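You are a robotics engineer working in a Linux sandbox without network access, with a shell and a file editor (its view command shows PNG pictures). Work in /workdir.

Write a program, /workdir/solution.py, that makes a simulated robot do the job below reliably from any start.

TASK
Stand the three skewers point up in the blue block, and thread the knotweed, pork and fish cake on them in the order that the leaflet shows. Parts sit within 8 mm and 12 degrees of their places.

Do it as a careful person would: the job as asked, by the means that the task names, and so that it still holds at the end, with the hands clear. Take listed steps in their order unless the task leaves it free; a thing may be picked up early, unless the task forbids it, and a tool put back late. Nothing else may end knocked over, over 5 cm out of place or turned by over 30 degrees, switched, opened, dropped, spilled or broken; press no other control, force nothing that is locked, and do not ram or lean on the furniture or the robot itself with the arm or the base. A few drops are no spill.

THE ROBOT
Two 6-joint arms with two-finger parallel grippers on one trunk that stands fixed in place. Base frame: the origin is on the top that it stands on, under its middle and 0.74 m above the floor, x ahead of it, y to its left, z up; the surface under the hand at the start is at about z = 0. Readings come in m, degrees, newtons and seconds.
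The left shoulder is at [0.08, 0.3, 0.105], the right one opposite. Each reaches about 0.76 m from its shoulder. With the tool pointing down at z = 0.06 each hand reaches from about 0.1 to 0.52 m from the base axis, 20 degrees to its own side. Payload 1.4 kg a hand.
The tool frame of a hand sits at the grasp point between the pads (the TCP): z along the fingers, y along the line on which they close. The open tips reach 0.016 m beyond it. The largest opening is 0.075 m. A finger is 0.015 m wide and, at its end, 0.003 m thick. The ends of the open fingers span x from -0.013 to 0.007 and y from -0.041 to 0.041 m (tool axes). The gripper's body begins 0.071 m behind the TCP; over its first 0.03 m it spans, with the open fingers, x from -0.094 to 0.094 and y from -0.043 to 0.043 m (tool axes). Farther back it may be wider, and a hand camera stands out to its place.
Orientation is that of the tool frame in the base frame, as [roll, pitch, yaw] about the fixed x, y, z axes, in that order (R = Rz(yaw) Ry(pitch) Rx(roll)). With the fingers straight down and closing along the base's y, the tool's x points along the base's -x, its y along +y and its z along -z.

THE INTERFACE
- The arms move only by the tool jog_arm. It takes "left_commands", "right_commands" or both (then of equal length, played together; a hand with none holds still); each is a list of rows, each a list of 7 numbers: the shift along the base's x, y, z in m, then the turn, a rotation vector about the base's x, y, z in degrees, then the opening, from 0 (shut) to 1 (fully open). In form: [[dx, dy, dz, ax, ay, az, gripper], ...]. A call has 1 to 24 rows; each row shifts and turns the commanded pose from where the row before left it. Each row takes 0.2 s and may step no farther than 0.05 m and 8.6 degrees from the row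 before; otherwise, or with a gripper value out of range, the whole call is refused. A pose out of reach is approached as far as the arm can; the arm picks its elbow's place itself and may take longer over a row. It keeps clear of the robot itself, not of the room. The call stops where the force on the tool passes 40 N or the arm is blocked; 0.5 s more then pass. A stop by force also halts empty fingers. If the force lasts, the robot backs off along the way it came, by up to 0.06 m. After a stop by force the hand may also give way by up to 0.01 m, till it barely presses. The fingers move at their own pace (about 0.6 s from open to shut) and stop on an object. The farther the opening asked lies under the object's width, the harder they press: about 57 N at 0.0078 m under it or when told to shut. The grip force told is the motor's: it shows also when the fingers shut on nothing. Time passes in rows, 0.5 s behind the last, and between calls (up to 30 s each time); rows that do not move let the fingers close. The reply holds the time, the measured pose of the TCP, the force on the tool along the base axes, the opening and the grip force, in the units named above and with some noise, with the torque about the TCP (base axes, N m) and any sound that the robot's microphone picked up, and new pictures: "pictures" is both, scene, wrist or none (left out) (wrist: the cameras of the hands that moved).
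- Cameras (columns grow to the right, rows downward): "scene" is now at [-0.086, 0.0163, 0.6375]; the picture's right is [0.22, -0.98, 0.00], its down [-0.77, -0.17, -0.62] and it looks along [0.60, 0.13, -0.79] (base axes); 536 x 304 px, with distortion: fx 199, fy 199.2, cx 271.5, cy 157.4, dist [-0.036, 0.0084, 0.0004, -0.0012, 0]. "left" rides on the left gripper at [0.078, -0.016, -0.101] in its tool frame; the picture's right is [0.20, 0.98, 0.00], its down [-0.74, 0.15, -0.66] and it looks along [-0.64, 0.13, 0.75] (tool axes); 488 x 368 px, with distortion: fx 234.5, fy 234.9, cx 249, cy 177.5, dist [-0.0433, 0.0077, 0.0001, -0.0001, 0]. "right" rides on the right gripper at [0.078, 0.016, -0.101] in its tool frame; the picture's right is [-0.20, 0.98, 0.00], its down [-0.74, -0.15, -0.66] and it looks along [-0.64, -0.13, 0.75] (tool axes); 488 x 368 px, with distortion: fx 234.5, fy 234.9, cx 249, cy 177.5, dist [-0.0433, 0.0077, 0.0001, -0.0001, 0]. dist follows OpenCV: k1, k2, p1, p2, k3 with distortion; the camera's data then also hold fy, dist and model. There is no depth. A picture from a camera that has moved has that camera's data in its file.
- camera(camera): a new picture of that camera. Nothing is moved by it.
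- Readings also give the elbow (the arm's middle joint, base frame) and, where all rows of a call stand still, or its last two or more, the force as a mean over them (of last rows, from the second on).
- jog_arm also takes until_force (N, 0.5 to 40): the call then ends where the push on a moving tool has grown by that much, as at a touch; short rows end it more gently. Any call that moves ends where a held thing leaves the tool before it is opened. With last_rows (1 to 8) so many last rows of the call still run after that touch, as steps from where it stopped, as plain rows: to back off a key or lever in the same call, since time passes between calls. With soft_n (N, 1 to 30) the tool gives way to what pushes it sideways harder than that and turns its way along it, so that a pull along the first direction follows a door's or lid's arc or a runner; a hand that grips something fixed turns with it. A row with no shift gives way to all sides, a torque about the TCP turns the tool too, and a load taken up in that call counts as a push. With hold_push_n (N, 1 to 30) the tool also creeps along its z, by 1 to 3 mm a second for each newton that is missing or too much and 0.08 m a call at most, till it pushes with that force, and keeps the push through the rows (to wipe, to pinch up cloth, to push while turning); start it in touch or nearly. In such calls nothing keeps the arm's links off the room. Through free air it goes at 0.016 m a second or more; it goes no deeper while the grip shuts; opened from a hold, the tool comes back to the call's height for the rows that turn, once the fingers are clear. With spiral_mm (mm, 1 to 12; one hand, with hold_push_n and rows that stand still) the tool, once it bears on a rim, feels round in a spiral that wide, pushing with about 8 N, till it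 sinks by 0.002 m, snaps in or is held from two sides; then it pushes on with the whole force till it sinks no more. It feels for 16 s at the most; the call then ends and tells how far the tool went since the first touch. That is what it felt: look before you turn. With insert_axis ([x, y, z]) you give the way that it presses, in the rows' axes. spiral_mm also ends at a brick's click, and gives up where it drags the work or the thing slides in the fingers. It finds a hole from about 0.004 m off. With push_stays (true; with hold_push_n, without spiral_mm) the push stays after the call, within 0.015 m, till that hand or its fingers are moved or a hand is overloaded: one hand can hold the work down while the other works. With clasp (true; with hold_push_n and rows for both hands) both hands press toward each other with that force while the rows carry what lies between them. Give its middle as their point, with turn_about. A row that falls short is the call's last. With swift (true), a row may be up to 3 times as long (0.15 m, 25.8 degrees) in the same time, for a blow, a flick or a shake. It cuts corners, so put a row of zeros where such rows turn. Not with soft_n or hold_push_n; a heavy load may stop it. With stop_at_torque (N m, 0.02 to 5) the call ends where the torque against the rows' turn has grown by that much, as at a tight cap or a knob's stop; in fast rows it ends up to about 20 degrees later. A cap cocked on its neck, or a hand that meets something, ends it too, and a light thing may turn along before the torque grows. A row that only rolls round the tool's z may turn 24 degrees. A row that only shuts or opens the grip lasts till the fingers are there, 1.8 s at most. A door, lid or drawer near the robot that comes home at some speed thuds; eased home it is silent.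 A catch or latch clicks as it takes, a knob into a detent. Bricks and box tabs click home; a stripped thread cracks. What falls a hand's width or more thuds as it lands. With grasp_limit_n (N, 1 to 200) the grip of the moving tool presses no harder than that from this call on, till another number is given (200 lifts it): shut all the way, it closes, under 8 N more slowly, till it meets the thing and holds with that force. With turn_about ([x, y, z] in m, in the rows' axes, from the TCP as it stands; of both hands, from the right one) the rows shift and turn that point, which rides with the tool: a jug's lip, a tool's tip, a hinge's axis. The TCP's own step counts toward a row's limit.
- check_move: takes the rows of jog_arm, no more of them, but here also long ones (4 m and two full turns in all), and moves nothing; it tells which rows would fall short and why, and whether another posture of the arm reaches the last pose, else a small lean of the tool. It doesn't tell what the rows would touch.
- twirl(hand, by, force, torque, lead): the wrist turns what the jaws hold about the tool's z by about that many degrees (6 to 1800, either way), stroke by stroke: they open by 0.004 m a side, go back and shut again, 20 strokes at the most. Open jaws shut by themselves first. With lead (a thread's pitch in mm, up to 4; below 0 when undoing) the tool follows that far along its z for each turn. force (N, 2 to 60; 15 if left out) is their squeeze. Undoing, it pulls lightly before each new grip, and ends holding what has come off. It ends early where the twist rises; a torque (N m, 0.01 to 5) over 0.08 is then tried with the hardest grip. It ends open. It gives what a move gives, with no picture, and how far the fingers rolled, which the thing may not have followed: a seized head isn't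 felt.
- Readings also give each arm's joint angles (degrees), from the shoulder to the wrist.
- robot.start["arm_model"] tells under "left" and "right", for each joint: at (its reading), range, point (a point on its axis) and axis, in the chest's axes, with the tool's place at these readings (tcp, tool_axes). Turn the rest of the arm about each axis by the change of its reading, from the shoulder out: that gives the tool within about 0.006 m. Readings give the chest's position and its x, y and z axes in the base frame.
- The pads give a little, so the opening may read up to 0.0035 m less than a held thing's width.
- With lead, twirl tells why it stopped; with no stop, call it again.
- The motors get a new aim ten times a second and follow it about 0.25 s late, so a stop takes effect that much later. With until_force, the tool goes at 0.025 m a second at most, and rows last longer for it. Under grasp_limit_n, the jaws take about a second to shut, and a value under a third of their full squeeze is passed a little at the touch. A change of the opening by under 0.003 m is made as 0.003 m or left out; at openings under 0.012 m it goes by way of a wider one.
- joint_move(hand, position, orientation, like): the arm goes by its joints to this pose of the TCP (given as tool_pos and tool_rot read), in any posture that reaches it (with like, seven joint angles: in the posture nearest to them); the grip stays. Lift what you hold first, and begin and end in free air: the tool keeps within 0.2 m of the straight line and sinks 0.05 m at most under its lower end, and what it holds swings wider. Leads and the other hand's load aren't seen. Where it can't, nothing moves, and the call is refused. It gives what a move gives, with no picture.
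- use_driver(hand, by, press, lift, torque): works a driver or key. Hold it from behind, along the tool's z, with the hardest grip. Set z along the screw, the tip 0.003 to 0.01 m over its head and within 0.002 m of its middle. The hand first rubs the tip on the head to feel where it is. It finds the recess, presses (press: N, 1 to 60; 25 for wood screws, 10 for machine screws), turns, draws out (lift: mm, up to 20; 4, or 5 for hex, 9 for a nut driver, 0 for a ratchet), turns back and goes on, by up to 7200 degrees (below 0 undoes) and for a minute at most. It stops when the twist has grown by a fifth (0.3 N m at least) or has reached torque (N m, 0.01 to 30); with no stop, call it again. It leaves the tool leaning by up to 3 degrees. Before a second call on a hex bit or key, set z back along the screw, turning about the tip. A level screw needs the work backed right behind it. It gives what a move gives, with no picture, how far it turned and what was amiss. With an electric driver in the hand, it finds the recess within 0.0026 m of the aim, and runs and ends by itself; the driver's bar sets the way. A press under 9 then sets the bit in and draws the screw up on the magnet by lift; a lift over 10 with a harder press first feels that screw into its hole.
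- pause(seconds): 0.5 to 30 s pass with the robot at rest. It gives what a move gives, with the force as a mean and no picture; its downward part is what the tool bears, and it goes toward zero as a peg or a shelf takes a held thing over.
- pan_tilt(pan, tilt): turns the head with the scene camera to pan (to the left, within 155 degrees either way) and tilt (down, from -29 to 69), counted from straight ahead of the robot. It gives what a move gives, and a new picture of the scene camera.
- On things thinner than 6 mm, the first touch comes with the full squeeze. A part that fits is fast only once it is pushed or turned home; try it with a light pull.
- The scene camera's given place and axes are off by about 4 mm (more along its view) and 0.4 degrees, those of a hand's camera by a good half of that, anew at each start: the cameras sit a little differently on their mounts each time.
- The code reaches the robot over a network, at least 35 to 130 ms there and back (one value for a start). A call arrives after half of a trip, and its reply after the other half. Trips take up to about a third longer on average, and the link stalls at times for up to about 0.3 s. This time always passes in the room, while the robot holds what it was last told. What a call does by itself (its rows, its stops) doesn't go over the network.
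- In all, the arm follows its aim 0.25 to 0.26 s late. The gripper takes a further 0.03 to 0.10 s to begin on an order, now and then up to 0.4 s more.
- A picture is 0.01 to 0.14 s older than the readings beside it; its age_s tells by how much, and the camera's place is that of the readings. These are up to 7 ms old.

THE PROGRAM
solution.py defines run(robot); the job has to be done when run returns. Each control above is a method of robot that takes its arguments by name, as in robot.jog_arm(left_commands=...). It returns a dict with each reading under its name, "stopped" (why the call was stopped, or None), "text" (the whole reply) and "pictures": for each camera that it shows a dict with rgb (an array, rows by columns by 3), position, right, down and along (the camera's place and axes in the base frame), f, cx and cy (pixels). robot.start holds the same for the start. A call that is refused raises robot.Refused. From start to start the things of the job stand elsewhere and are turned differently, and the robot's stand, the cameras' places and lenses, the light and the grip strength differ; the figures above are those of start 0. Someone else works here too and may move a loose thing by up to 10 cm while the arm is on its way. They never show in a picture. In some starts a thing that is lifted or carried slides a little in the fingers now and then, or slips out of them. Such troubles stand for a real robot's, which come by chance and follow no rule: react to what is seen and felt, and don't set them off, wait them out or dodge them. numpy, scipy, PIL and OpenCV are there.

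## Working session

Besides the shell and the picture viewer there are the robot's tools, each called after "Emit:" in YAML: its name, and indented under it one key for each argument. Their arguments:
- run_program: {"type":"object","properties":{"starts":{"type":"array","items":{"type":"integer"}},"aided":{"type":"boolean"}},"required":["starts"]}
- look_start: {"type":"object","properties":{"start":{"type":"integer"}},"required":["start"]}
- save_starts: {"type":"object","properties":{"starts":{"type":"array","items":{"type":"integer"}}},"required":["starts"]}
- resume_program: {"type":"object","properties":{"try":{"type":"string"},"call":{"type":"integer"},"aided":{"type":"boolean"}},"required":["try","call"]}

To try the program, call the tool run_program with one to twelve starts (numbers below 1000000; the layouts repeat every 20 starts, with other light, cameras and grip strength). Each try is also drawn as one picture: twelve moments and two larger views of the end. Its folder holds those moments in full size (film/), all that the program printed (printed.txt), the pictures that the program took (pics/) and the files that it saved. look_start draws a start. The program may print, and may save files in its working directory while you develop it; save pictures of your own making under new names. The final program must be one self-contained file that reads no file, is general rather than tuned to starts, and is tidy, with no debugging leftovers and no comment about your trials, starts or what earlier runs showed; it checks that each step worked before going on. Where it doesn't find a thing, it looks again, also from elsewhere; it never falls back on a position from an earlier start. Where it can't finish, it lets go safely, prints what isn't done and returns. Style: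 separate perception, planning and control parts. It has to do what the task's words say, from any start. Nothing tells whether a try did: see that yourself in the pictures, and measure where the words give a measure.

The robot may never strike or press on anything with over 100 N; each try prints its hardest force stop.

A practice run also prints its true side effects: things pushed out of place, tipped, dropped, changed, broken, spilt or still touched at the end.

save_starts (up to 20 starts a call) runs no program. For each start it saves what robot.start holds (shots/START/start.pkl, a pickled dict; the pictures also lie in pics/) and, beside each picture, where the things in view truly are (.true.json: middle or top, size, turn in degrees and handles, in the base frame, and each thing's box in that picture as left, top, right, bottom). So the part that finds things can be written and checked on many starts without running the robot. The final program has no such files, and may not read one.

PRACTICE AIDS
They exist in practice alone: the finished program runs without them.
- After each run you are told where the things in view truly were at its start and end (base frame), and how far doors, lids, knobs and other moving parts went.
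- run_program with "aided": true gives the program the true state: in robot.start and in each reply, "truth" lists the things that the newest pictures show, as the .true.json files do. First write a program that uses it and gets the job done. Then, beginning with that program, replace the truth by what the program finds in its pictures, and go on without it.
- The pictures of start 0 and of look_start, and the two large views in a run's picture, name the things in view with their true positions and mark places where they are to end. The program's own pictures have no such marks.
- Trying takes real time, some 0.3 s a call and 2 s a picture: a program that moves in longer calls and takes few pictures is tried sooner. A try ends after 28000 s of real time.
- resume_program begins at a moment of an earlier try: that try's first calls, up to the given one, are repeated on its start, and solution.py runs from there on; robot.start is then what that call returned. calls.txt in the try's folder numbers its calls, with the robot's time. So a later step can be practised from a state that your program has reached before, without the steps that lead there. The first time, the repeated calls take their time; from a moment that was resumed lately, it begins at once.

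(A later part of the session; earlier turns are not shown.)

```bash
cd /workdir && cat dev/src/20_world.py dev/src/40_hand.py
```

```text
HEAP_KINDS = ("knotweed", "pork")
GOOD_MATCH, POOR_MATCH = 0.48, 0.3


@dataclass(eq=False)
class Thing:
    """A skewer or a ring, with its pose on what carries it: the table, a box or a hand.

    In a hand, seat is its pose as the fingers took it, and source the tool's pose then.
    """
    kind: str
    on: str
    local: np.ndarray
    match: float = 1.0
    seat: np.ndarray = None
    source: np.ndarray = None

    def extent(self):
        """The two ends of its axis in its own frame, and a radius that holds it."""
        if self.kind == "skewer":
            return np.outer([0, SKEWER_LENGTH + 0.003], UP), 0.0035
        radius, height = RING_SIZE[self.kind]
        return np.outer([-height / 2, height / 2], UP), radius


@dataclass(eq=False)
class Stack:
    """A slot of the block: what the leaflet wants on it, and what is there.

    It is unsure while one more ring may have got on to it unseen.
    """
    wanted: list
    skewer: Thing = None
    rings: list = field(default_factory=list)
    unsure: bool = False

    def top(self):
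        """How far up the skewer, from its foot, the next ring will rest."""
        return (BOX_SIZE["block"][2] - SLOT_FLOOR["block"]
                + sum(RING_SIZE[ring.kind][1] for ring in self.rings))


def in_slot(box, index):
    """The two poses on a box that a skewer can have in a slot."""
    quarter = np.pi / 2 * (box == "holder")
    spots = on_table((index - 1) * SLOT_PITCH[box], 0, quarter + np.array([0, np.pi]))
    return shifted(spots, UP * SLOT_FLOOR[box])


def slot_of(skewer):
    return round(skewer.local[0, 3] / SLOT_PITCH[skewer.on]) + 1


def upright(skewer):
    """The pose on its box of a standing skewer, without its lean."""
    return max(in_slot(skewer.on, slot_of(skewer)), key=lambda pose: pose[:3, 0] @ skewer.local[:3, 0])


def seated(kind, local):
    """A thing's pose in the tool frame once the pads have squared it up between them."""
    axis, across = unit(local[:3, 2] * [1, 0, 1]), np.array([0.0, 1, 0])
    if kind != "skewer":
        return frame(np.c_[np.cross(across, axis), across, axis], local[:3, 3] * [1, 0, 1])
    pad = frame(origin=apply(local, UP * apply(inverse(local), PAD)))
    twist = np.r_[np.cross(local[:3, 2], axis), -pad[1, 3] * across]
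    return nudged(pad, twist) @ inverse(pad) @ local


class World:
    """What is known of the table, kept up to date from pictures."""

    def __init__(self, hands):
        self.hands = hands
        self.survey = Survey({side: hand.model for side, hand in hands.items()})
        self.card, self.trays, self.things, self.stacks = None, {}, [], []

    # The books

    def other(self, hand):
        return self.hands[SIDES[1 - SIDES.index(hand.side)]]

    def carrier(self, name):
        if name in SIDES:
            return self.hands[name].pose
        return self.survey.pose(name) if name in BOXES else np.eye(4)

    def pose(self, thing):
        return self.carrier(thing.on) @ thing.local

    def put(self, thing, on, pose):
        thing.on, thing.local = on, inverse(self.carrier(on)) @ pose

    def held(self, hand):
        return next((thing for thing in self.things if thing.on == hand.side), None)

    def loose(self, *kinds):
        return [t for t in self.things if t.kind in kinds and t.on in ("table", "holder")]

    def supply(self, kind):
        """The loose rings of a kind that are still needed, the surest first."""
        needed = sum(stack.wanted[len(stack.rings):].count(kind) for stack in self.stacks)
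        return sorted(self.loose(kind), key=lambda ring: -ring.match)[:needed]

    def free_slots(self, box):
        taken = [slot_of(t) for t in self.things if t.kind == "skewer" and t.on == box]
        return [slot for slot in range(SKEWERS) if slot not in taken]

    def lacks_skewer(self):
        return sum(thing.kind == "skewer" for thing in self.things) < SKEWERS

    def ground(self):
        """Points on which a loose ring could rest: the table and the tops of the boxes."""
        spots = np.stack(grid(np.arange(0, 0.55, 0.003), np.arange(-0.62, 0.62, 0.003), [FLOOR]), -1)
        for kind, (x, y, z) in BOX_SIZE.items():
            outside = (abs(apply(inverse(self.carrier(kind)), spots)[:, :2]) - [x / 2, y / 2]).max(1)
            spots[outside < 0, 2] = z
            spots = spots[(outside < -0.002) | (outside > 0.007)]
        for thing in self.things:
            if thing.on in BOXES:
                spots = spots[length(spots[:, :2] - self.pose(thing)[:2, 3]) > 0.013]
        return spots

    # What hides what

    def thing_spheres(self, without=()):
        """The leaflet, the boxes and the rings, as far as they hide what is behind them."""
        width, height = CARD_SIZE
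        sheet = filled((-width / 2, -0.01, -0.03), (width / 2, height, 0), 0.016)
        found = [carried(self.card @ CARD_FACE, sheet)]
        for kind, (x, y, z) in BOX_SIZE.items():
            box = filled((-x / 2, -y / 2, 0), (x / 2, y / 2, z), 0.012)
            found.append(carried(self.carrier(kind), box))
        for thing in self.things:
            if thing.kind != "skewer" and thing.on not in without:
                ends, radius = thing.extent()
                found.append(rod(*apply(self.pose(thing), ends / 4), radius, 2))
        return np.vstack(found)

    def placed_spheres(self):
        """All of each thing that is in a hand or on a box, so that it is not found once more."""
        found = [np.zeros((0, 4))]
        for thing in self.things:
            if thing.on != "table":
                ends, radius = thing.extent()
                count = int(length(ends[1] - ends[0]) / radius) + 2
                found.append(rod(*apply(self.pose(thing), 0.9 * ends), 1.1 * radius, count))
        return np.vstack(found)

    def robot_spheres(self, without=None):
        found = []
        for hand in self.hands.values():
            if hand is not without:
                tool, points, _ = hand.model.forward(hand.q, hand.play)
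                found.append(carried(tool, hand_spheres(hand.side, round(hand.opening, 3))))
                found.append(link_spheres(points))
        return np.vstack(found)

    def spheres(self, without=None):
        return np.vstack([self.robot_spheres(without), self.thing_spheres()])

    # The large things

    def picture(self, camera, data):
        hand = self.hands.get(camera)
        picture = Picture(camera, data, hand and (hand.q, hand.play, hand.reading))
        picture.pose = self.survey.predict(picture)[0]
        picture.hide_behind(self.robot_spheres())
        return picture

    def track(self, picture):
        """Takes a picture into the survey; gives the boxes that are not where they were."""
        astray = self.survey.add(picture, self.spheres)
        picture.hide_behind(self.spheres())
        return astray

    def find_box(self, picture, kind):
        """Looks all over the table for a box; tells whether it had moved."""
        place, match = find_on_table(picture, BOXES[kind], np.arange(0, np.pi, 10 * DEG))
        if match < 0.25:
            raise Setback(f"the {kind} is not in sight")
        known = place_of(self.carrier(kind))
        place[2] = known[2] + wrap(place[2] - known[2], np.pi)
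        if length((place - known) * [1, 1, 0.1]) > 0.008:
            self.survey.loosen(kind, 0.5 * Survey.UNKNOWN_PLACE, place)
            return True
        self.survey.loosen(kind, 0.2 * Survey.UNKNOWN_PLACE)
        return False

    def find_card(self, picture):
        place, match = find_on_table(picture, BLUE_PRINT, DEG * np.arange(-32, 33, 4))
        if match < 0.15:
            raise Setback("the leaflet is not in sight")
        if self.card is None or length(place[:2] - self.card[:2, 3]) > 0.015:
            self.card = on_table(*place)

    def read_card(self, picture):
        """Betters the leaflet's place from a near picture, and reads it."""
        picture.hide_behind(self.robot_spheres())
        place, match = refine_place([picture], BLUE_PRINT, place_of(self.card),
                                    [0.012, 0.012, 3 * DEG], (8, 6, 4, 3, 2, 1.5, 1.5))
        if match > 0.2:
            self.card = on_table(*place)
        return read_leaflet(picture, self.card)

    def holder_has_risen(self, picture, rise):
        """Whether the holder fits a picture better raised by a shift than where it stood."""
        stays, risen = (
            fit([picture], BOXES["holder"], pose, pose, doubt, (6, 4, 3, 2))[1]
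            for pose, doubt in ((self.carrier("holder"), [0, 0, DEG, 0.002, 0.002, 0]),
                                (shifted(self.carrier("holder"), rise), [2 * DEG] * 3 + [0.002] * 3)))
        return risen > stays + 0.05

    # The small things

    def note_rings(self, picture):
        """Brings the loose rings up to date with a picture."""
        picture.hide_behind(np.vstack([self.spheres(), self.placed_spheres()]))
        unseen = self.loose(*RING_SIZE)
        for pose, match, kind in find_rings(picture, self.ground()):
            ring = next((r for r in unseen if length((r.local - pose)[:3, 3]) < 0.01), None)
            if match > GOOD_MATCH and ring is None:
                self.things.append(Thing(kind, "table", pose, match))
            elif match > GOOD_MATCH:
                unseen.remove(ring)
                alike = kind == ring.kind and is_standing(pose) == is_standing(ring.local)
                if alike or match > refine_ring(picture, ring.kind, ring.local)[1] + 0.08:
                    ring.kind, ring.local, ring.match = kind, pose, (match + ring.match) / 2
        for ring in unseen:
            if picture.is_near(ring.local[:3, 3]) and SOLIDS[ring.kind].share_seen(picture, ring.local) > 0.9:
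                ring.match = min(ring.match, refine_ring(picture, ring.kind, ring.local)[1])
                if ring.match < POOR_MATCH:
                    self.things.remove(ring)

    def lying_skewer(self, picture):
        """A skewer that lies about in a picture, or None."""
        picture.hide_behind(np.vstack([self.spheres(), self.placed_spheres()]))
        pose, match = find_lying_skewer(picture)
        return Thing("skewer", "table", pose) if match > 0.4 else None

    def note_lying(self, pictures, skewer):
        """Books a lying skewer, which may point either way, if the pictures show it."""
        middle = frame(origin=UP * SKEWER_LENGTH / 2)
        centre, solid = skewer.local @ middle, SOLIDS["skewer"]
        doubt = np.array([8 * DEG, 2 * DEG, 10 * DEG, 0.002, 0.008, 0.008])
        fits = []
        for spin in (0, np.pi):
            pose = centre @ frame(turn([0, spin, 0])) @ inverse(middle)
            pose = fit(pictures, solid, pose, centre, doubt, (6, 5, 4, 3, 3, 2, 2))[0]
            fits.append(fit(pictures, solid, pose, centre, 0.3 * doubt))
        skewer.local, match = max(fits, key=lambda entry: entry[1])
        if match > GOOD_MATCH:
            self.things.append(skewer)
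        return match > GOOD_MATCH

    def note_standing(self, pictures, skewer):
        """Betters how a skewer leans in its slot; gives the match."""
        lean = twist_between(upright(skewer), skewer.local)
        start = self.carrier(skewer.on) @ nudged(upright(skewer), 0.7 * lean)
        low = next((stack.top() for stack in self.stacks if stack.skewer is skewer), 0.03)
        pose, match = fit(pictures, Skewer(low + 0.002), start, frame(origin=apply(start, 0.015 * UP)),
                          [1.3 * DEG, 1.3 * DEG, 0, 0.0004, 0.0004, 0.0007])
        if match > POOR_MATCH:
            self.put(skewer, skewer.on, pose)
        return match

    def note_planted(self, pictures, box, local):
        """Books a skewer in a slot if the pictures show it there."""
        skewer = Thing("skewer", box, local)
        if self.note_standing(pictures, skewer) < GOOD_MATCH:
            return False
        self.things.append(skewer)
        if box == "block":
            self.stacks[slot_of(skewer)].skewer = skewer
        return True

    def note_held(self, pictures, hand):
        """Betters how a thing sits in the fingers, where it may have slid; gives the match.

        The first picture is that of the hand's own camera.
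        """
        thing, tool = self.held(hand), pictures[0].pose @ inverse(hand.model.lens(hand.lens))
        if thing.kind == "skewer":
            solid, pivot, twirl = SOLIDS["skewer"], tool @ frame(origin=PAD), 2 * DEG
        else:
            solid, twirl = Ring(thing.kind, hand.opening + 0.0007), 0.7 * DEG
            pivot = tool @ frame(origin=thing.seat[:3, 3])
        doubt = np.array([0.7 * DEG, 2.2 * DEG, twirl, 0.0015, 0.0006, 0.0015])
        pose, match = fit(pictures, solid, tool @ thing.seat, pivot, doubt)
        if match < 0.7:
            slid = fit(pictures, solid, pose, pivot, doubt * [2, 5, 2, 3, 1.5, 4], (5, 4, 3, 3, 2, 2))[0]
            slid, better = fit(pictures, solid, slid, pivot, doubt)
            if better > max(match + 0.08, 0.4):
                pose, match, thing.seat = slid, better, seated(thing.kind, inverse(tool) @ slid)
        thing.match = match
        if match > POOR_MATCH:
            self.put(thing, hand.side, pose)
        return match

    def note_threaded(self, pictures, stack, least):
        """Books the next ring of a stack if the pictures show it there with some least match."""
        kind = stack.wanted[len(stack.rings)]
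        pose = self.pose(stack.skewer) @ frame(origin=UP * (stack.top() + RING_SIZE[kind][1] / 2))
        pose, match = fit(pictures, SOLIDS[kind], pose, pose, [DEG, DEG, 0, 0.0015, 0.0015, 0.0007],
                          (2, 1.5, 1, 1))
        if match > least:
            stack.rings.append(Thing(kind, "block", inverse(self.carrier("block")) @ pose))
            self.things.append(stack.rings[-1])
            stack.unsure = False
        return match > least
# =========================================================================================
# Control
# =========================================================================================

# The opening to ask for and the greatest force: food is squeezed just enough to carry it
GRIPS = {"skewer": (0, 200), "knotweed": (0.0163, 6), "pork": (0.022, 6), "fish cake": (0.0207, 6)}


class Link:
    """The robot's calls, and the latest of each reading."""

    def __init__(self, robot):
        self.robot, self.readings = robot, dict(robot.start)

    def call(self, name, **arguments):
        try:
            reply = getattr(self.robot, name)(**arguments)
        except self.robot.Refused as refusal:
            raise Setback(f"the robot refused a call: {refusal}") from refusal
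        self.readings.update(reply)
        return reply


class Hand:
    """Moves one arm. Poses given to it are true ones, as far as its model knows them."""

    def __init__(self, link, side):
        self.link, self.side = link, side
        self.model = ArmModel(Chain(link.readings["arm_model"][side], link.readings["chest position"]))
        self.sight = Picture(side, link.readings["pictures"][side])
        self.sight.hide_behind(carried(self.reading, hand_spheres(side, FULL_OPENING)))
        self.lens = inverse(self.reading) @ self.sight.given
        self.jaws, self.play, self.resting = FULL_OPENING, np.zeros(6), False
        self.margin, self.shunned = WIDE_MARGIN, []

    def read(self, name):
        return self.link.readings[f"{self.side}_{name}"]

    @property
    def reading(self):
        rotation = Rotation.from_euler("xyz", self.read("tool_rot"), degrees=True)
        return frame(rotation.as_matrix(), self.read("tool_pos"))

    @property
    def q(self):
        """The joint angles, from the tool's pose where that agrees: it is read more finely."""
        coarse = np.radians(self.read("joint angles"))[Chain.JOINTS]
        fine = self.model.chain.backward(self.reading)
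        return fine if abs(fine - coarse).max() < 3 * DEG else coarse

    @property
    def pose(self):
        return self.model.forward(self.q, self.play)[0]

    @property
    def opening(self):
        return self.read("opening")

    def send(self, twists, passed=(), **options):
        """Plays rows of twists; gives why the arm stopped early, or None."""
        start, stopped, short = self.q, None, False
        rows = [[*map(float, twist[3:]), *map(float, np.degrees(twist[:3])),
                 float(np.clip(self.jaws / FULL_OPENING, 0, 1))] for twist in twists]
        while rows and not stopped and not short:
            reply = self.link.call("jog_arm", **{f"{self.side}_commands": rows[:24]}, **options)
            stopped, short, rows = reply["stopped"], "out of reach" in reply["text"], rows[24:]
        end = self.q
        self.play = np.clip(self.play + (end - start) / (0.1 * DEG), -1, 1)
        for posture in passed:
            self.play = np.where(abs(end - posture) > 0.6 * DEG, np.sign(end - posture), self.play)
        return stopped

    def follow(self, postures, pace, **options):
        """Moves on through postures, by about pace metres a row, easing off toward the end."""
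        self.resting = False
        postures = np.vstack([self.q, postures])
        dense = np.vstack([np.linspace(a, b, int(abs(b - a).max() / (2 * DEG)) + 2)
                           for a, b in zip(postures, postures[1:])])
        poses = self.model.chain.forward(dense)[0]
        twists = np.array([twist_between(a, b) for a, b in zip(poses, poses[1:])])
        effort = np.r_[0, np.cumsum(np.maximum(length(twists[:, 3:]), 0.22 * length(twists[:, :3])))]
        steps = np.r_[np.ones(int(effort[-1] / pace)), 0.7, 0.3]
        marks = np.r_[0, np.cumsum(steps)] / steps.sum() * effort[-1]
        passed = np.stack([np.interp(marks, effort, angles) for angles in dense.T], -1)
        poses = self.model.chain.forward(passed)[0]
        return self.send([twist_between(a, b) for a, b in zip(poses, poses[1:])], passed, **options)

    def slide(self, goal, pace=0.01, **options):
        """Moves straight to a pose; gives why the arm stopped early, or None."""
        postures = self.model.backward(straight(self.pose, goal, 0.01)[1:], self.play)
        if not np.isfinite(postures).all():
            raise Setback("a pose is out of the arm's reach")
        return self.follow(postures, pace, **options)

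    def settle(self, goal, point=(0, 0, 0), within=0.0007, tries=4):
        """Corrects the arm until a point, in tool axes, is where the goal pose has it."""
        for _ in range(tries):
            if length(apply(goal, point) - apply(self.pose, point)) < within:
                break
            self.slide(goal)

    @contextlib.contextmanager
    def returning_to(self, pose):
        """However the work in a tight place ends, the hand goes straight back out of it."""
        try:
            yield
        finally:
            self.slide(pose, 0.007)
            self.settle(pose, within=0.005, tries=2)

    def set_jaws(self, opening, **options):
        self.jaws = opening
        self.send(np.zeros((2, 6)), **options)

    def grip(self, kind):
        opening, force = GRIPS[kind]
        self.set_jaws(opening, grasp_limit_n=force)

    def has_hold(self, kind):
        if kind == "skewer":
            return 0.001 < self.opening < 2 * SKEWER_RADIUS + 0.003
        return self.read("grasp_force") > 0.8 and self.opening < 2 * RING_SIZE[kind][0] + 0.002

    def feel_for_hole(self):
        self.send(np.zeros((4, 6)), hold_push_n=5, spiral_mm=4, insert_axis=[0, 0, -1])
```

```bash
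cd /workdir && cat dev/src/30_plan.py
```

```text
# =========================================================================================
# Planning
# =========================================================================================

SKEWER_OPENING = 0.026
OVER_POINT = SKEWER_LENGTH + 0.032
RING_RELEASE = 0.01
RING_LIFT = 0.045
JOINT_REACH = np.array([0.4, 0.4, 0.35, 0.2, 0.18, 0.1])
UNFIT = -1.0

# How far an arm keeps from things on its way, before and after its errors are known
WIDE_MARGIN, MARGIN = 0.043, 0.025


@dataclass
class Obstacle:
    """A prism about its pose's origin: half sizes, widened in x and y by a rounding."""
    pose: np.ndarray
    half: np.ndarray
    rounding: float = 0.0

    def distance(self, points):
        local = abs((points - self.pose[:3, 3]) @ self.pose[:3, :3]) - self.half
        x, y, z = np.moveaxis(local, -1, 0)
        flat = np.hypot(np.maximum(x, 0), np.maximum(y, 0)) + np.minimum(np.maximum(x, y), 0)
        flat -= self.rounding
        return np.hypot(np.maximum(flat, 0), np.maximum(z, 0)) + np.minimum(np.maximum(flat, z), 0)


def cuboid(pose, low, high):
    low, high = np.array(low, float), np.array(high, float)
    return Obstacle(pose @ frame(origin=(low + high) / 2), (high - low) / 2)


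def cylinder(start, end, radius):
    start, end = np.array(start, float), np.array(end, float)
    return Obstacle(along(end - start, (start + end) / 2), UP * length(end - start) / 2, radius)


def arm_obstacles(hand, posture, opening):
    """An arm in a posture, for the other one to keep clear of."""
    tool, points, _ = hand.model.forward(posture)
    tips, roots = opening / 2 + 0.012, max(opening / 2 + 0.028, 0.05)
    bones = (points[1:3], link_spheres(points)[[4, 10], :3], points[3:5])
    return [cuboid(tool, (-0.04, -tips, -0.02), (0.008, tips, 0.018)),
            cuboid(tool, (-0.1, -roots, -0.12), (0.008, roots, -0.02)),
            cuboid(tool, (0, -0.04, -0.13), (0.105, 0.04, -0.085)),
            cylinder(*apply(tool, [(-0.044, 0, -0.1), (-0.044, 0, -0.21)]), 0.04),
            *(cylinder(a + 0.04 * unit(a - b), b + 0.04 * unit(b - a), 0.05) for a, b in bones)]


def fixed_obstacles(world):
    """The table, the head's post, the bounds of the working area and all large things."""
    room, card = np.eye(4), world.card
    trays = list(world.trays.values())
    left, right = (max([0.49] + [way * tray[1, 3] + 0.25 for tray in trays]) for way in (1, -1))
    top = 0 if len(trays) == len(HEAP_KINDS) else 0.028
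    found = [cuboid(room, (-1, -1, -1), (1, 1, top)), cylinder((0, 0, 0), (0, 0, 0.7), 0.065),
             cuboid(room, (-1, left, 0), (1, 1, 1)), cuboid(room, (-1, -1, 0), (1, -right, 1)),
             cuboid(room, (card[0, 3] + 0.22, -1, 0), (1, 1, 1)),
             cuboid(card @ CARD_FACE, (-CARD_SIZE[0] / 2 - 0.005, 0, -0.04),
                    (CARD_SIZE[0] / 2 + 0.005, CARD_SIZE[1], 0.006))]
    for kind, (x, y, z) in BOX_SIZE.items():
        found.append(cuboid(world.carrier(kind), (-x / 2, -y / 2, 0), (x / 2, y / 2, z)))
    for tray, quarter in itertools.product(trays, range(4)):
        x, y = np.roll(TRAY_SIZE[:2], quarter) / 2
        found.append(cuboid(tray @ on_table(0, 0, quarter * np.pi / 2), (x - 0.01, -y, 0),
                            (x, y, TRAY_SIZE[2])))
    return found


def obstacles(world, skip=()):
    """All but the robot and what it holds. While a skewer is missing, it may be in any slot."""
    things = [thing for thing in world.things if thing.on not in SIDES and thing not in skip]
    if world.lacks_skewer():
        things += [Thing("skewer", box, in_slot(box, i)[0])
                   for box in BOXES for i in world.free_slots(box)]
    found = fixed_obstacles(world)
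    for thing in things:
        ends, radius = thing.extent()
        found.append(cylinder(*apply(world.pose(thing), ends), radius))
    return found


def leeway(hand, postures):
    """How far postures are from the joints' limits, and from the hand meeting its own arm."""
    tool, points, _ = hand.model.chain.forward(np.nan_to_num(postures))
    body = np.stack(grid(np.linspace(-0.07, 0.004, 4), [-0.058, 0, 0.058], [-0.072, -0.047], [0.07]), -1)
    camera = (0.084, -0.016 * OUTWARD[hand.side], -0.107, 0.083)
    spheres = carried(tool, np.vstack([body, camera]))
    foot, least = points[:, :1] * [1, 1, 0], 0.2 * (hand.model.room(postures) - 3 * DEG)
    for start, end, slimmer in ((foot, foot + 0.095 * UP, 0), (points[:, 1:2], points[:, 2:3], 0.014)):
        offsets, run = spheres[..., :3] - start, end - start
        share = np.clip((offsets * run).sum(-1) / length(run) ** 2, 0, 1)
        gaps = length(offsets - share[..., None] * run) - spheres[..., 3] + slimmer
        least = np.minimum(least, 2 * gaps.min(1))
    return least


def span(a, b):
    """Roughly how far the hand moves between two postures."""
    return length((a - b) * JOINT_REACH)


def strain(hand, poses):
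    """A small cost for postures that are cramped, far away, or like one that has failed."""
    postures = np.nan_to_num(hand.model.backward(poses))
    cost = 0.006 * ramp(-leeway(hand, postures), -0.06, 0) + 0.004 * span(postures, hand.q)
    for posture in hand.shunned:
        cost += 0.03 * ramp(-span(postures, posture), -0.08, -0.02)
    return cost


class Space:
    """The free space of one arm, with its fingers at an opening and perhaps a load in them."""

    FAR, DEEP = 0.05, 0.008

    def __init__(self, hand, obstacles, opening, load=None):
        self.hand, self.obstacles = hand, obstacles
        self.spheres = hand_spheres(hand.side, round(opening, 3))
        if load is not None:
            self.spheres = np.vstack([self.spheres, load])

    def clearance(self, postures):
        """The least gap to any obstacle for each posture."""
        gaps = np.full(len(postures), self.FAR)
        tool, points, _ = self.hand.model.forward(postures)
        for spheres in (carried(tool, self.spheres), link_spheres(points)):
            low = (spheres[..., :3] - spheres[..., 3:]).min(1)
            high = (spheres[..., :3] + spheres[..., 3:]).max(1)
            for thing in self.obstacles:
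                extent = abs(thing.pose[:3, :3]) @ (thing.half + [thing.rounding, thing.rounding, 0])
                apart = np.maximum(low - thing.pose[:3, 3], thing.pose[:3, 3] - high) - extent
                near = length(np.maximum(apart, 0)) <= np.maximum(gaps, 0)
                near &= gaps > -self.DEEP
                if near.any():
                    found = thing.distance(spheres[near, :, :3]) - spheres[near, :, 3]
                    gaps[near] = np.minimum(gaps[near], found.min(1))
        return gaps

    def gaps(self, poses, heights=(0,)):
        """The least gap for each pose, raised by each of the heights; below 0 if out of reach."""
        least = np.full(len(poses), self.FAR)
        for height in heights:
            postures = self.hand.model.backward(shifted(poses, np.multiply.outer(height, UP)))
            least[leeway(self.hand, postures) < 0] = UNFIT
            usable = least > -self.DEEP
            least[usable] = np.minimum(least[usable], self.clearance(postures[usable]))
        return least

    def best_free(self, poses, rating, margin):
        """The best rated of the poses that keep a margin."""
        for batch in np.array_split(poses[np.argsort(-rating)], len(poses) // 200 + 1):
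            free = batch[self.gaps(batch) >= margin]
            if len(free):
                return free[0]
        raise Setback(f"there is no free place for the {self.hand.side} hand")

    def route(self, start, goal, margin):
        """Postures that lead from start to goal, with the margin or as much of it as can be."""
        random = np.random.default_rng(0)
        for share in (1, 0.6, 0.6, 0.3) if np.isfinite(goal).all() else ():
            postures = self.search(np.array([start, goal]), share * margin, random)
            if postures is not None:
                return postures
        raise Setback(f"there is no free way for the {self.hand.side} arm")

    def search(self, ends, margin, random):
        """A short chain of postures between two ends, near which it may be as tight as they are."""
        tight, cramped = self.clearance(ends) - 0.003, leeway(self.hand, ends) - 0.003

        def free(postures):
            away = 0.12 * span(postures[:, None], ends)
            return ((leeway(self.hand, postures) >= np.minimum((cramped + away).min(1), 0))
                    & (self.clearance(postures) >= np.minimum((tight + away).min(1), margin)))

        def passable(a, b):
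            shares = np.linspace(0, 1, int(span(a, b) / 0.012) + 2)[1:, None]
            return all(free(a + (b - a) * shares[i::3]).all() for i in (1, 0, 2))

        if passable(*ends):
            return ends[1:]
        shares = np.clip(random.uniform(-0.3, 1.3, (700, 1)), 0, 1)
        scatter = random.standard_normal((700, 6)) * random.uniform(0.015, 0.13, (700, 1))
        nodes = ends[0] + (ends[1] - ends[0]) * shares + scatter / np.maximum(JOINT_REACH, 0.25)
        nodes = np.vstack([ends, nodes[free(nodes)][:200]])
        spans = span(nodes[:, None], nodes)
        queue, chains = [(0.0, 0.0, 0, 0)], {}
        for _ in range(3000):
            if not queue:
                break
            _, cost, node, parent = heapq.heappop(queue)
            if node not in chains and (node == 0 or passable(nodes[parent], nodes[node])):
                chains[node] = chains[parent] + [node] if node else []
                if node == 1:
                    return nodes[chains[node]]
                for other in set(range(len(nodes))) - set(chains):
                    further = cost + spans[node, other] + 0.02
                    heapq.heappush(queue, (further + 1.5 * spans[other, 1], further, other, node))
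        return None


def transit_space(world, hand, extra=()):
    """The space in which an arm travels: with its load, and with the other arm where it is."""
    other, held, load = world.other(hand), world.held(hand), None
    if held:
        ends, radius = held.extent()
        load = rod(*apply(held.local, ends), radius, int(length(ends[1] - ends[0]) / 0.008) + 1)
    around = obstacles(world) + arm_obstacles(other, other.q, other.opening) + list(extra)
    return Space(hand, around, max(hand.opening, hand.jaws), load)


def is_in_the_way(other, hand, poses):
    """Whether the other arm is near some poses of a hand, or near its way to the first."""
    postures = hand.model.backward(poses)
    postures = np.vstack([np.linspace(hand.q, postures[0], 12)[1:], postures])
    space = Space(hand, arm_obstacles(other, other.q, other.opening), FULL_OPENING)
    return space.clearance(np.nan_to_num(postures)).min() < 0.035


def plan_rest(world, hand):
    """A pose high over the arm's own side, clear of the middle of the table."""
    way = OUTWARD[hand.side]
    x, y, z, azimuth = grid([0.24, 0.28], [0.31, 0.35, 0.39], [0.21, 0.25, 0.29],
                            DEG * np.arange(0, 31, 10))
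    poses = tool_pose(np.c_[x, way * y, z], way * azimuth, 15 * DEG + 3.5 * (z - 0.19))
    rating = transit_space(world, hand).gaps(poses) + 0.03 * y - 0.02 * z - strain(hand, poses)
    return poses[rating.argmax()]


def viewpoints(hand, target, random):
    """Many tool poses from which the hand's camera has a point in its picture."""
    outward = heading(target - hand.model.chain.points[0])
    low = [outward - 2.4, -20 * DEG, -100 * DEG, 0.17, 0.2, -0.6]
    high = [outward + 2.4, 70 * DEG, 100 * DEG, 0.4, 0.75, 0.6]
    azimuth, tilt, roll, distance, gaze, aside = random.uniform(low, high, (24000, 6)).T
    poses = tool_pose(target, azimuth, tilt, roll)
    seen_at = hand.lens[:3, 3] + distance[:, None] * unit(np.c_[-np.sin(gaze), aside, np.cos(gaze)])
    return shifted(poses, -np.einsum("kij,kj->ki", poses[:, :3, :3], seen_at))


def choose_view(space, points, margin, merit):
    """The free and easy tool pose that frames some points, and has the most merit.

    merit(poses, eyes) rates many poses, given with the places of the camera.
    """
    hand, random = space.hand, np.random.default_rng(0)
    poses = viewpoints(hand, points.mean(0), random)
    for step in (0.02, 0.012, 0.007, 0):
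        poses = poses[hand.model.room(hand.model.backward(poses)) > 9 * DEG]
        poses = poses[leeway(hand, hand.model.backward(poses)) > 0.02]
        local = apply(inverse(poses @ hand.lens), points)
        rating = 2 * hand.sight.shows(local, 10).mean(1) + 0.4 * hand.sight.shows(local, 50).mean(1)
        rating += merit(poses, apply(poses, hand.lens[:3, 3])) - 40 * strain(hand, poses)
        best = space.best_free(poses, rating, margin)
        twists = step * random.standard_normal((800, 6)) * [6, 6, 6, 1, 1, 1]
        poses = nudged(best, np.vstack([np.zeros(6), twists]))
    return best


def share_in_sight(eyes, points, spheres):
    """For each eye, the share of the points that no sphere hides."""
    shares = np.zeros(len(eyes))
    for point in points:
        offsets, rays = spheres[:, :3] - point, unit(eyes - point)
        ahead = rays @ offsets.T
        cut = (offsets ** 2).sum(1) - ahead ** 2 < spheres[:, 3] ** 2
        shares += ~(cut & (ahead > spheres[:, 3]) & (ahead < length(eyes - point)[:, None])).any(1)
    return shares / len(points)


def plan_novel_view(world, hand, used):
    """A pose that shows block and holder, in a posture unlike the used ones."""
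    points = np.vstack([apply(world.carrier(kind), np.c_[rectangle(*size[:2]), [size[2]] * 4])
                        for kind, size in BOX_SIZE.items()])

    def merit(poses, eyes):
        postures, sight = hand.model.backward(poses), points.mean(0) - eyes
        novelty = [length((postures - q) * [2, 1, 1, 1, 1.5, 0.6]) for q in used]
        rating = np.minimum(np.min(novelty, 0), 1.5) if used else -2 * span(postures, hand.q)
        return rating - 4 * abs(length(sight) - 0.24) - 2 * ramp(unit(sight)[:, 2], -0.6, -0.3)

    return choose_view(transit_space(world, hand), points, hand.margin + 0.006, merit)


def plan_view(world, hand, points, distance, direction, tried):
    """A pose that shows some points, along a direction if it can, unlike the tried eyes."""
    hiding = world.spheres(hand)

    def merit(_, eyes):
        sight = points.mean(0) - eyes
        rating = 2 * unit(sight) @ unit(direction) - abs(length(sight) / distance - 1)
        rating -= sum(ramp(-length(eyes - eye), -0.12, 0) for eye in tried)
        return rating + share_in_sight(eyes, points, hiding)

    return choose_view(transit_space(world, hand), points, MARGIN, merit)


def plan_watch(world, hand, worker_poses, points):
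    """A pose from which one hand's camera sees the other's work from the side."""
    worker, target = world.other(hand), points.mean(0)
    fingers = hand_spheres(worker.side, round(worker.opening, 3))
    hiding = np.vstack([carried(worker_poses[0], fingers), world.thing_spheres(SIDES)])
    own = unit((target - apply(worker_poses[0], worker.lens[:3, 3])) * [1, 1, 0])

    def merit(_, eyes):
        sight = unit(target - eyes)
        across = abs(np.cross(unit(sight * [1, 1, 0]), own)[:, 2])
        rating = 2 * share_in_sight(eyes, points, hiding) + 1.5 * np.minimum(across, 0.85)
        return rating - 4 * np.maximum(length(target - eyes), 0.17) - abs(sight[:, 2] + 0.5)

    reserved = [part for posture in worker.model.backward(worker_poses)
                for part in arm_obstacles(worker, posture, worker.opening + 0.02)]
    return choose_view(transit_space(world, hand, reserved), points, MARGIN, merit)


@dataclass
class Pick:
    """How to take a thing: the tool's pose in its frame, the opening, the height to come from."""
    rating: float
    hand: "Hand"
    thing: Thing
    grasp: np.ndarray
    opening: float
    lift: float


@dataclass
class Planting:
    """Where a skewer is to stand: a box, and its pose on that."""
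    rating: float
    box: str
    local: np.ndarray


@dataclass
class Threading:
    """A ring's poses on a skewer: just over the point, and as far down as the hand is free."""
    rating: float
    over: np.ndarray
    down: np.ndarray


def best_of(options, complaint):
    options = [option for option in options if option.rating > UNFIT / 2]
    if not options:
        raise Setback(complaint)
    return max(options, key=lambda option: option.rating)


def skewer_ease(hand, around, poses, heights, least):
    """Rates tool poses at which a skewer is taken or left, by the gaps on the way in and out."""
    gaps = Space(hand, around, SKEWER_OPENING).gaps(poses, heights)
    return np.where(gaps > least, np.minimum(gaps, 0.015) - strain(hand, poses), UNFIT)


def plantings(world, hand, skewer, grasps, boxes, least):
    """Each way to stand a skewer in a free slot, rated for each grasp; the holder is a detour."""
    around, heights = obstacles(world, [skewer]), (0, 0.035, OVER_POINT - grasps[:, 2, 3])
    for box in boxes:
        for local in (pose for slot in world.free_slots(box) for pose in in_slot(box, slot)):
            ease = skewer_ease(hand, around, world.carrier(box) @ local @ grasps, heights, least)
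            yield ease - 0.05 * (box == "holder"), box, local


def plan_planting(world, hand, boxes):
    """The best slot for a held skewer; the one that it came from is the last choice."""
    skewer, options = world.held(hand), []
    grasp, came_from = inverse(skewer.local), apply(skewer.source, skewer.seat[:3, 3])
    for ease, box, local in plantings(world, hand, skewer, grasp[None], boxes, 0.002):
        same = length(apply(world.carrier(box), local[:3, 3]) - came_from) < 0.025
        options.append(Planting(ease[0] - 0.05 * same, box, local))
    return best_of(options, "the skewer cannot go into a slot as it is held")


def skewer_grasps(pose):
    """Tool poses in the frame of a standing or lying skewer, their merits, and the lifts."""
    if is_standing(pose):
        azimuth, tilt, depth = grid(DEG * np.arange(0, 360, 10), DEG * np.arange(5, 66, 10),
                                    [0.025, 0.04])
        grasps = tool_pose(np.outer(SKEWER_LENGTH - depth, UP), azimuth, tilt)
        grasps = grasps @ frame(origin=-PAD * [1, 0, 0])
        return grasps, 0.1 * depth - 0.005 * abs(tilt - 15 * DEG), OVER_POINT - grasps[:, 2, 3]
    flip, tilt, depth = grid([0, np.pi], DEG * np.arange(-35, 36, 5), [0.02, 0.035, 0.05, 0.07])
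    tips = apply(pose, np.outer(SKEWER_LENGTH - depth, UP))
    tips[:, 2] += FINGER_FRONT * abs(np.sin(tilt)) - 1.5 * SKEWER_RADIUS
    poses = tool_pose(tips, heading(pose[:3, 2]) + flip, tilt) @ frame(origin=-UP * FINGER[0, 0])
    return inverse(pose) @ poses, 0.1 * depth - 0.01 * abs(tilt), np.full(len(poses), 0.05)


def plan_skewer_pick(world):
    """The best way to take a loose skewer so that it can be stood up.

    A lying one comes first, and so does one that there are only few ways to take.
    """
    lying = [skewer for skewer in world.loose("skewer") if skewer.on == "table"]
    least, lowest = (0, 0.005) if lying else (0.004, 0)
    options = []
    for skewer in lying or world.loose("skewer"):
        pose, around, ratings = world.pose(skewer), obstacles(world, [skewer]), []
        grasps, merits, lifts = skewer_grasps(pose)
        for hand in world.hands.values():
            rating = merits + skewer_ease(hand, around, pose @ grasps, (lowest, 0.03, lifts), least)
            usable = rating > UNFIT / 2
            ways = plantings(world, hand, skewer, grasps[usable], BOXES, 0.004)
            rating[usable] += np.max([ease for ease, _, _ in ways], 0)
            ratings.append(rating)
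        urgency = 0.03 * ramp(-(np.array(ratings) > 0).sum(), -40, -10)
        for hand, rating in zip(world.hands.values(), ratings):
            best = rating.argmax()
            options.append(Pick(rating[best] + urgency, hand, skewer, grasps[best], SKEWER_OPENING,
                                lifts[best]))
    return best_of(options, "no skewer can be taken for a free slot")


def plan_threading(world, hand, stack, kind, grasp):
    """The best way to put a ring on a stack, given the tool's pose in the ring's frame."""
    radius, height = RING_SIZE[kind]
    skewer = world.pose(stack.skewer)
    levels = np.linspace(SKEWER_LENGTH + height / 2 + 0.01, stack.top() + height / 2 + 0.002, 20)
    spin, flip = grid(DEG * np.arange(0, 360, 10), [0, np.pi])
    rings = on_table(0, 0, spin) @ frame(turn(np.outer(flip, [1, 0, 0])), levels[0] * UP)
    space = Space(hand, obstacles(world), 2 * radius + RING_RELEASE)
    rings = rings[space.gaps(skewer @ rings @ grasp, (0, 0.015)) > 0.006]
    if not len(rings):
        return Threading(UNFIT, None, None)
    ways = shifted(rings[:, None], np.outer(levels - levels[0], UP))
    gaps = space.gaps((skewer @ ways @ grasp).reshape(-1, 4, 4)).reshape(len(rings), -1)
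    gaps = np.minimum.accumulate(gaps, 1)
    reached = (gaps > 0.004).sum(1) - 1
    rating = -0.15 * (levels[reached] - levels[-1]) - strain(hand, skewer @ rings @ grasp)
    rating += 0.5 * np.minimum(gaps[np.arange(len(rings)), reached // 2], 0.01)
    rating[levels[reached] > max(SKEWER_LENGTH - height, levels[-1] + 0.01)] = UNFIT
    best = rating.argmax()
    return Threading(rating[best], rings[best], ways[best, reached[best]])


def plan_held_threading(world, hand, stack):
    ring = world.held(hand)
    options = [plan_threading(world, hand, stack, ring.kind, inverse(ring.seat))]
    return best_of(options if ring.match > POOR_MATCH else [],
                   f"the {ring.kind} cannot be threaded as it is held")


def ring_grasps(pose):
    """For each way of holding a ring that stands or lies, the tool poses that give it."""
    if is_standing(pose):
        azimuths, tilts, above = DEG * np.arange(0, 360, 6), (-10, 0, 10, 20, 30), 0.004
    else:
        azimuths = heading(pose[:3, 2]) + np.add(*grid([0, np.pi], DEG * np.array([0, -8, 8])))
        tilts, above = (-30, -20, -10, 0, 10), 0.002
    for tilt in tilts:
        yield tilt, tool_pose(pose[:3, 3] + UP * above, azimuths, tilt * DEG) @ frame(origin=-PAD)


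def ring_gaps(world, hand, ring, poses, opening):
    """The gaps on the way down to a loose ring; the fingers may come close to the table."""
    around = obstacles(world, [ring])[1:] + [cuboid(np.eye(4), (-1, -1, -1), (1, 1, -0.004))]
    return Space(hand, around, opening).gaps(poses, (0, 0.015, RING_LIFT))


def plan_ring_pick(world, stack, kind):
    """The best way to take a ring of a kind so that it can be threaded on a stack.

    Where there is no other way, a finger may brush a neighbour or the tray's rim.
    """
    options, threadings = [], {}
    for hand, ring in itertools.product(world.hands.values(), world.supply(kind)):
        standing = is_standing(ring.local)
        merit = 0.01 * standing + 0.02 * min(ring.match - 0.6, 0)
        merit += 0.01 * np.clip(OUTWARD[hand.side] * ring.local[1, 3] / 0.1, -1, 0)
        for (tilt, poses), slack in itertools.product(ring_grasps(ring.local), (0.012, 0.007)):
            opening = 2 * RING_SIZE[kind][0] + slack
            gaps = ring_gaps(world, hand, ring, poses, opening)
            ease = np.minimum(gaps, 0.005) + 8 * np.minimum(gaps, 0) + slack / 3 - strain(hand, poses)
            ease -= 0.02 * abs(poses[:, :3, 1] @ ring.local[:3, 2])
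            if gaps[ease.argmax()] > -0.006:
                grasp, style = inverse(ring.local) @ poses[ease.argmax()], (hand, standing, tilt)
                if style not in threadings:
                    held = inverse(seated(kind, inverse(grasp)))
                    threadings[style] = plan_threading(world, hand, stack, kind, held).rating
                rating = merit + ease.max() + threadings[style]
                options.append(Pick(rating, hand, ring, grasp, opening, RING_LIFT))
    return best_of(options, f"no {kind} can be taken for its skewer")


def adjust_ring_pick(world, pick, planned):
    """The tool's pose for a ring that was seen anew; None if that calls for another plan."""
    seen = pick.thing.local
    swing = 0 if is_standing(seen) else wrap(heading(seen[:3, 2]) - heading(planned[:3, 2]), np.pi)
    shift = (seen - planned)[:3, 3]
    goals = np.array([planned, nudged(planned, np.r_[swing * UP, shift])]) @ pick.grasp
    before, after = ring_gaps(world, pick.hand, pick.thing, goals, pick.opening)
    alike = is_standing(seen) == is_standing(planned) and abs(swing) < 20 * DEG
    return goals[1] if alike and after > min(max(before, -0.006), 0) - 0.002 else None
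```

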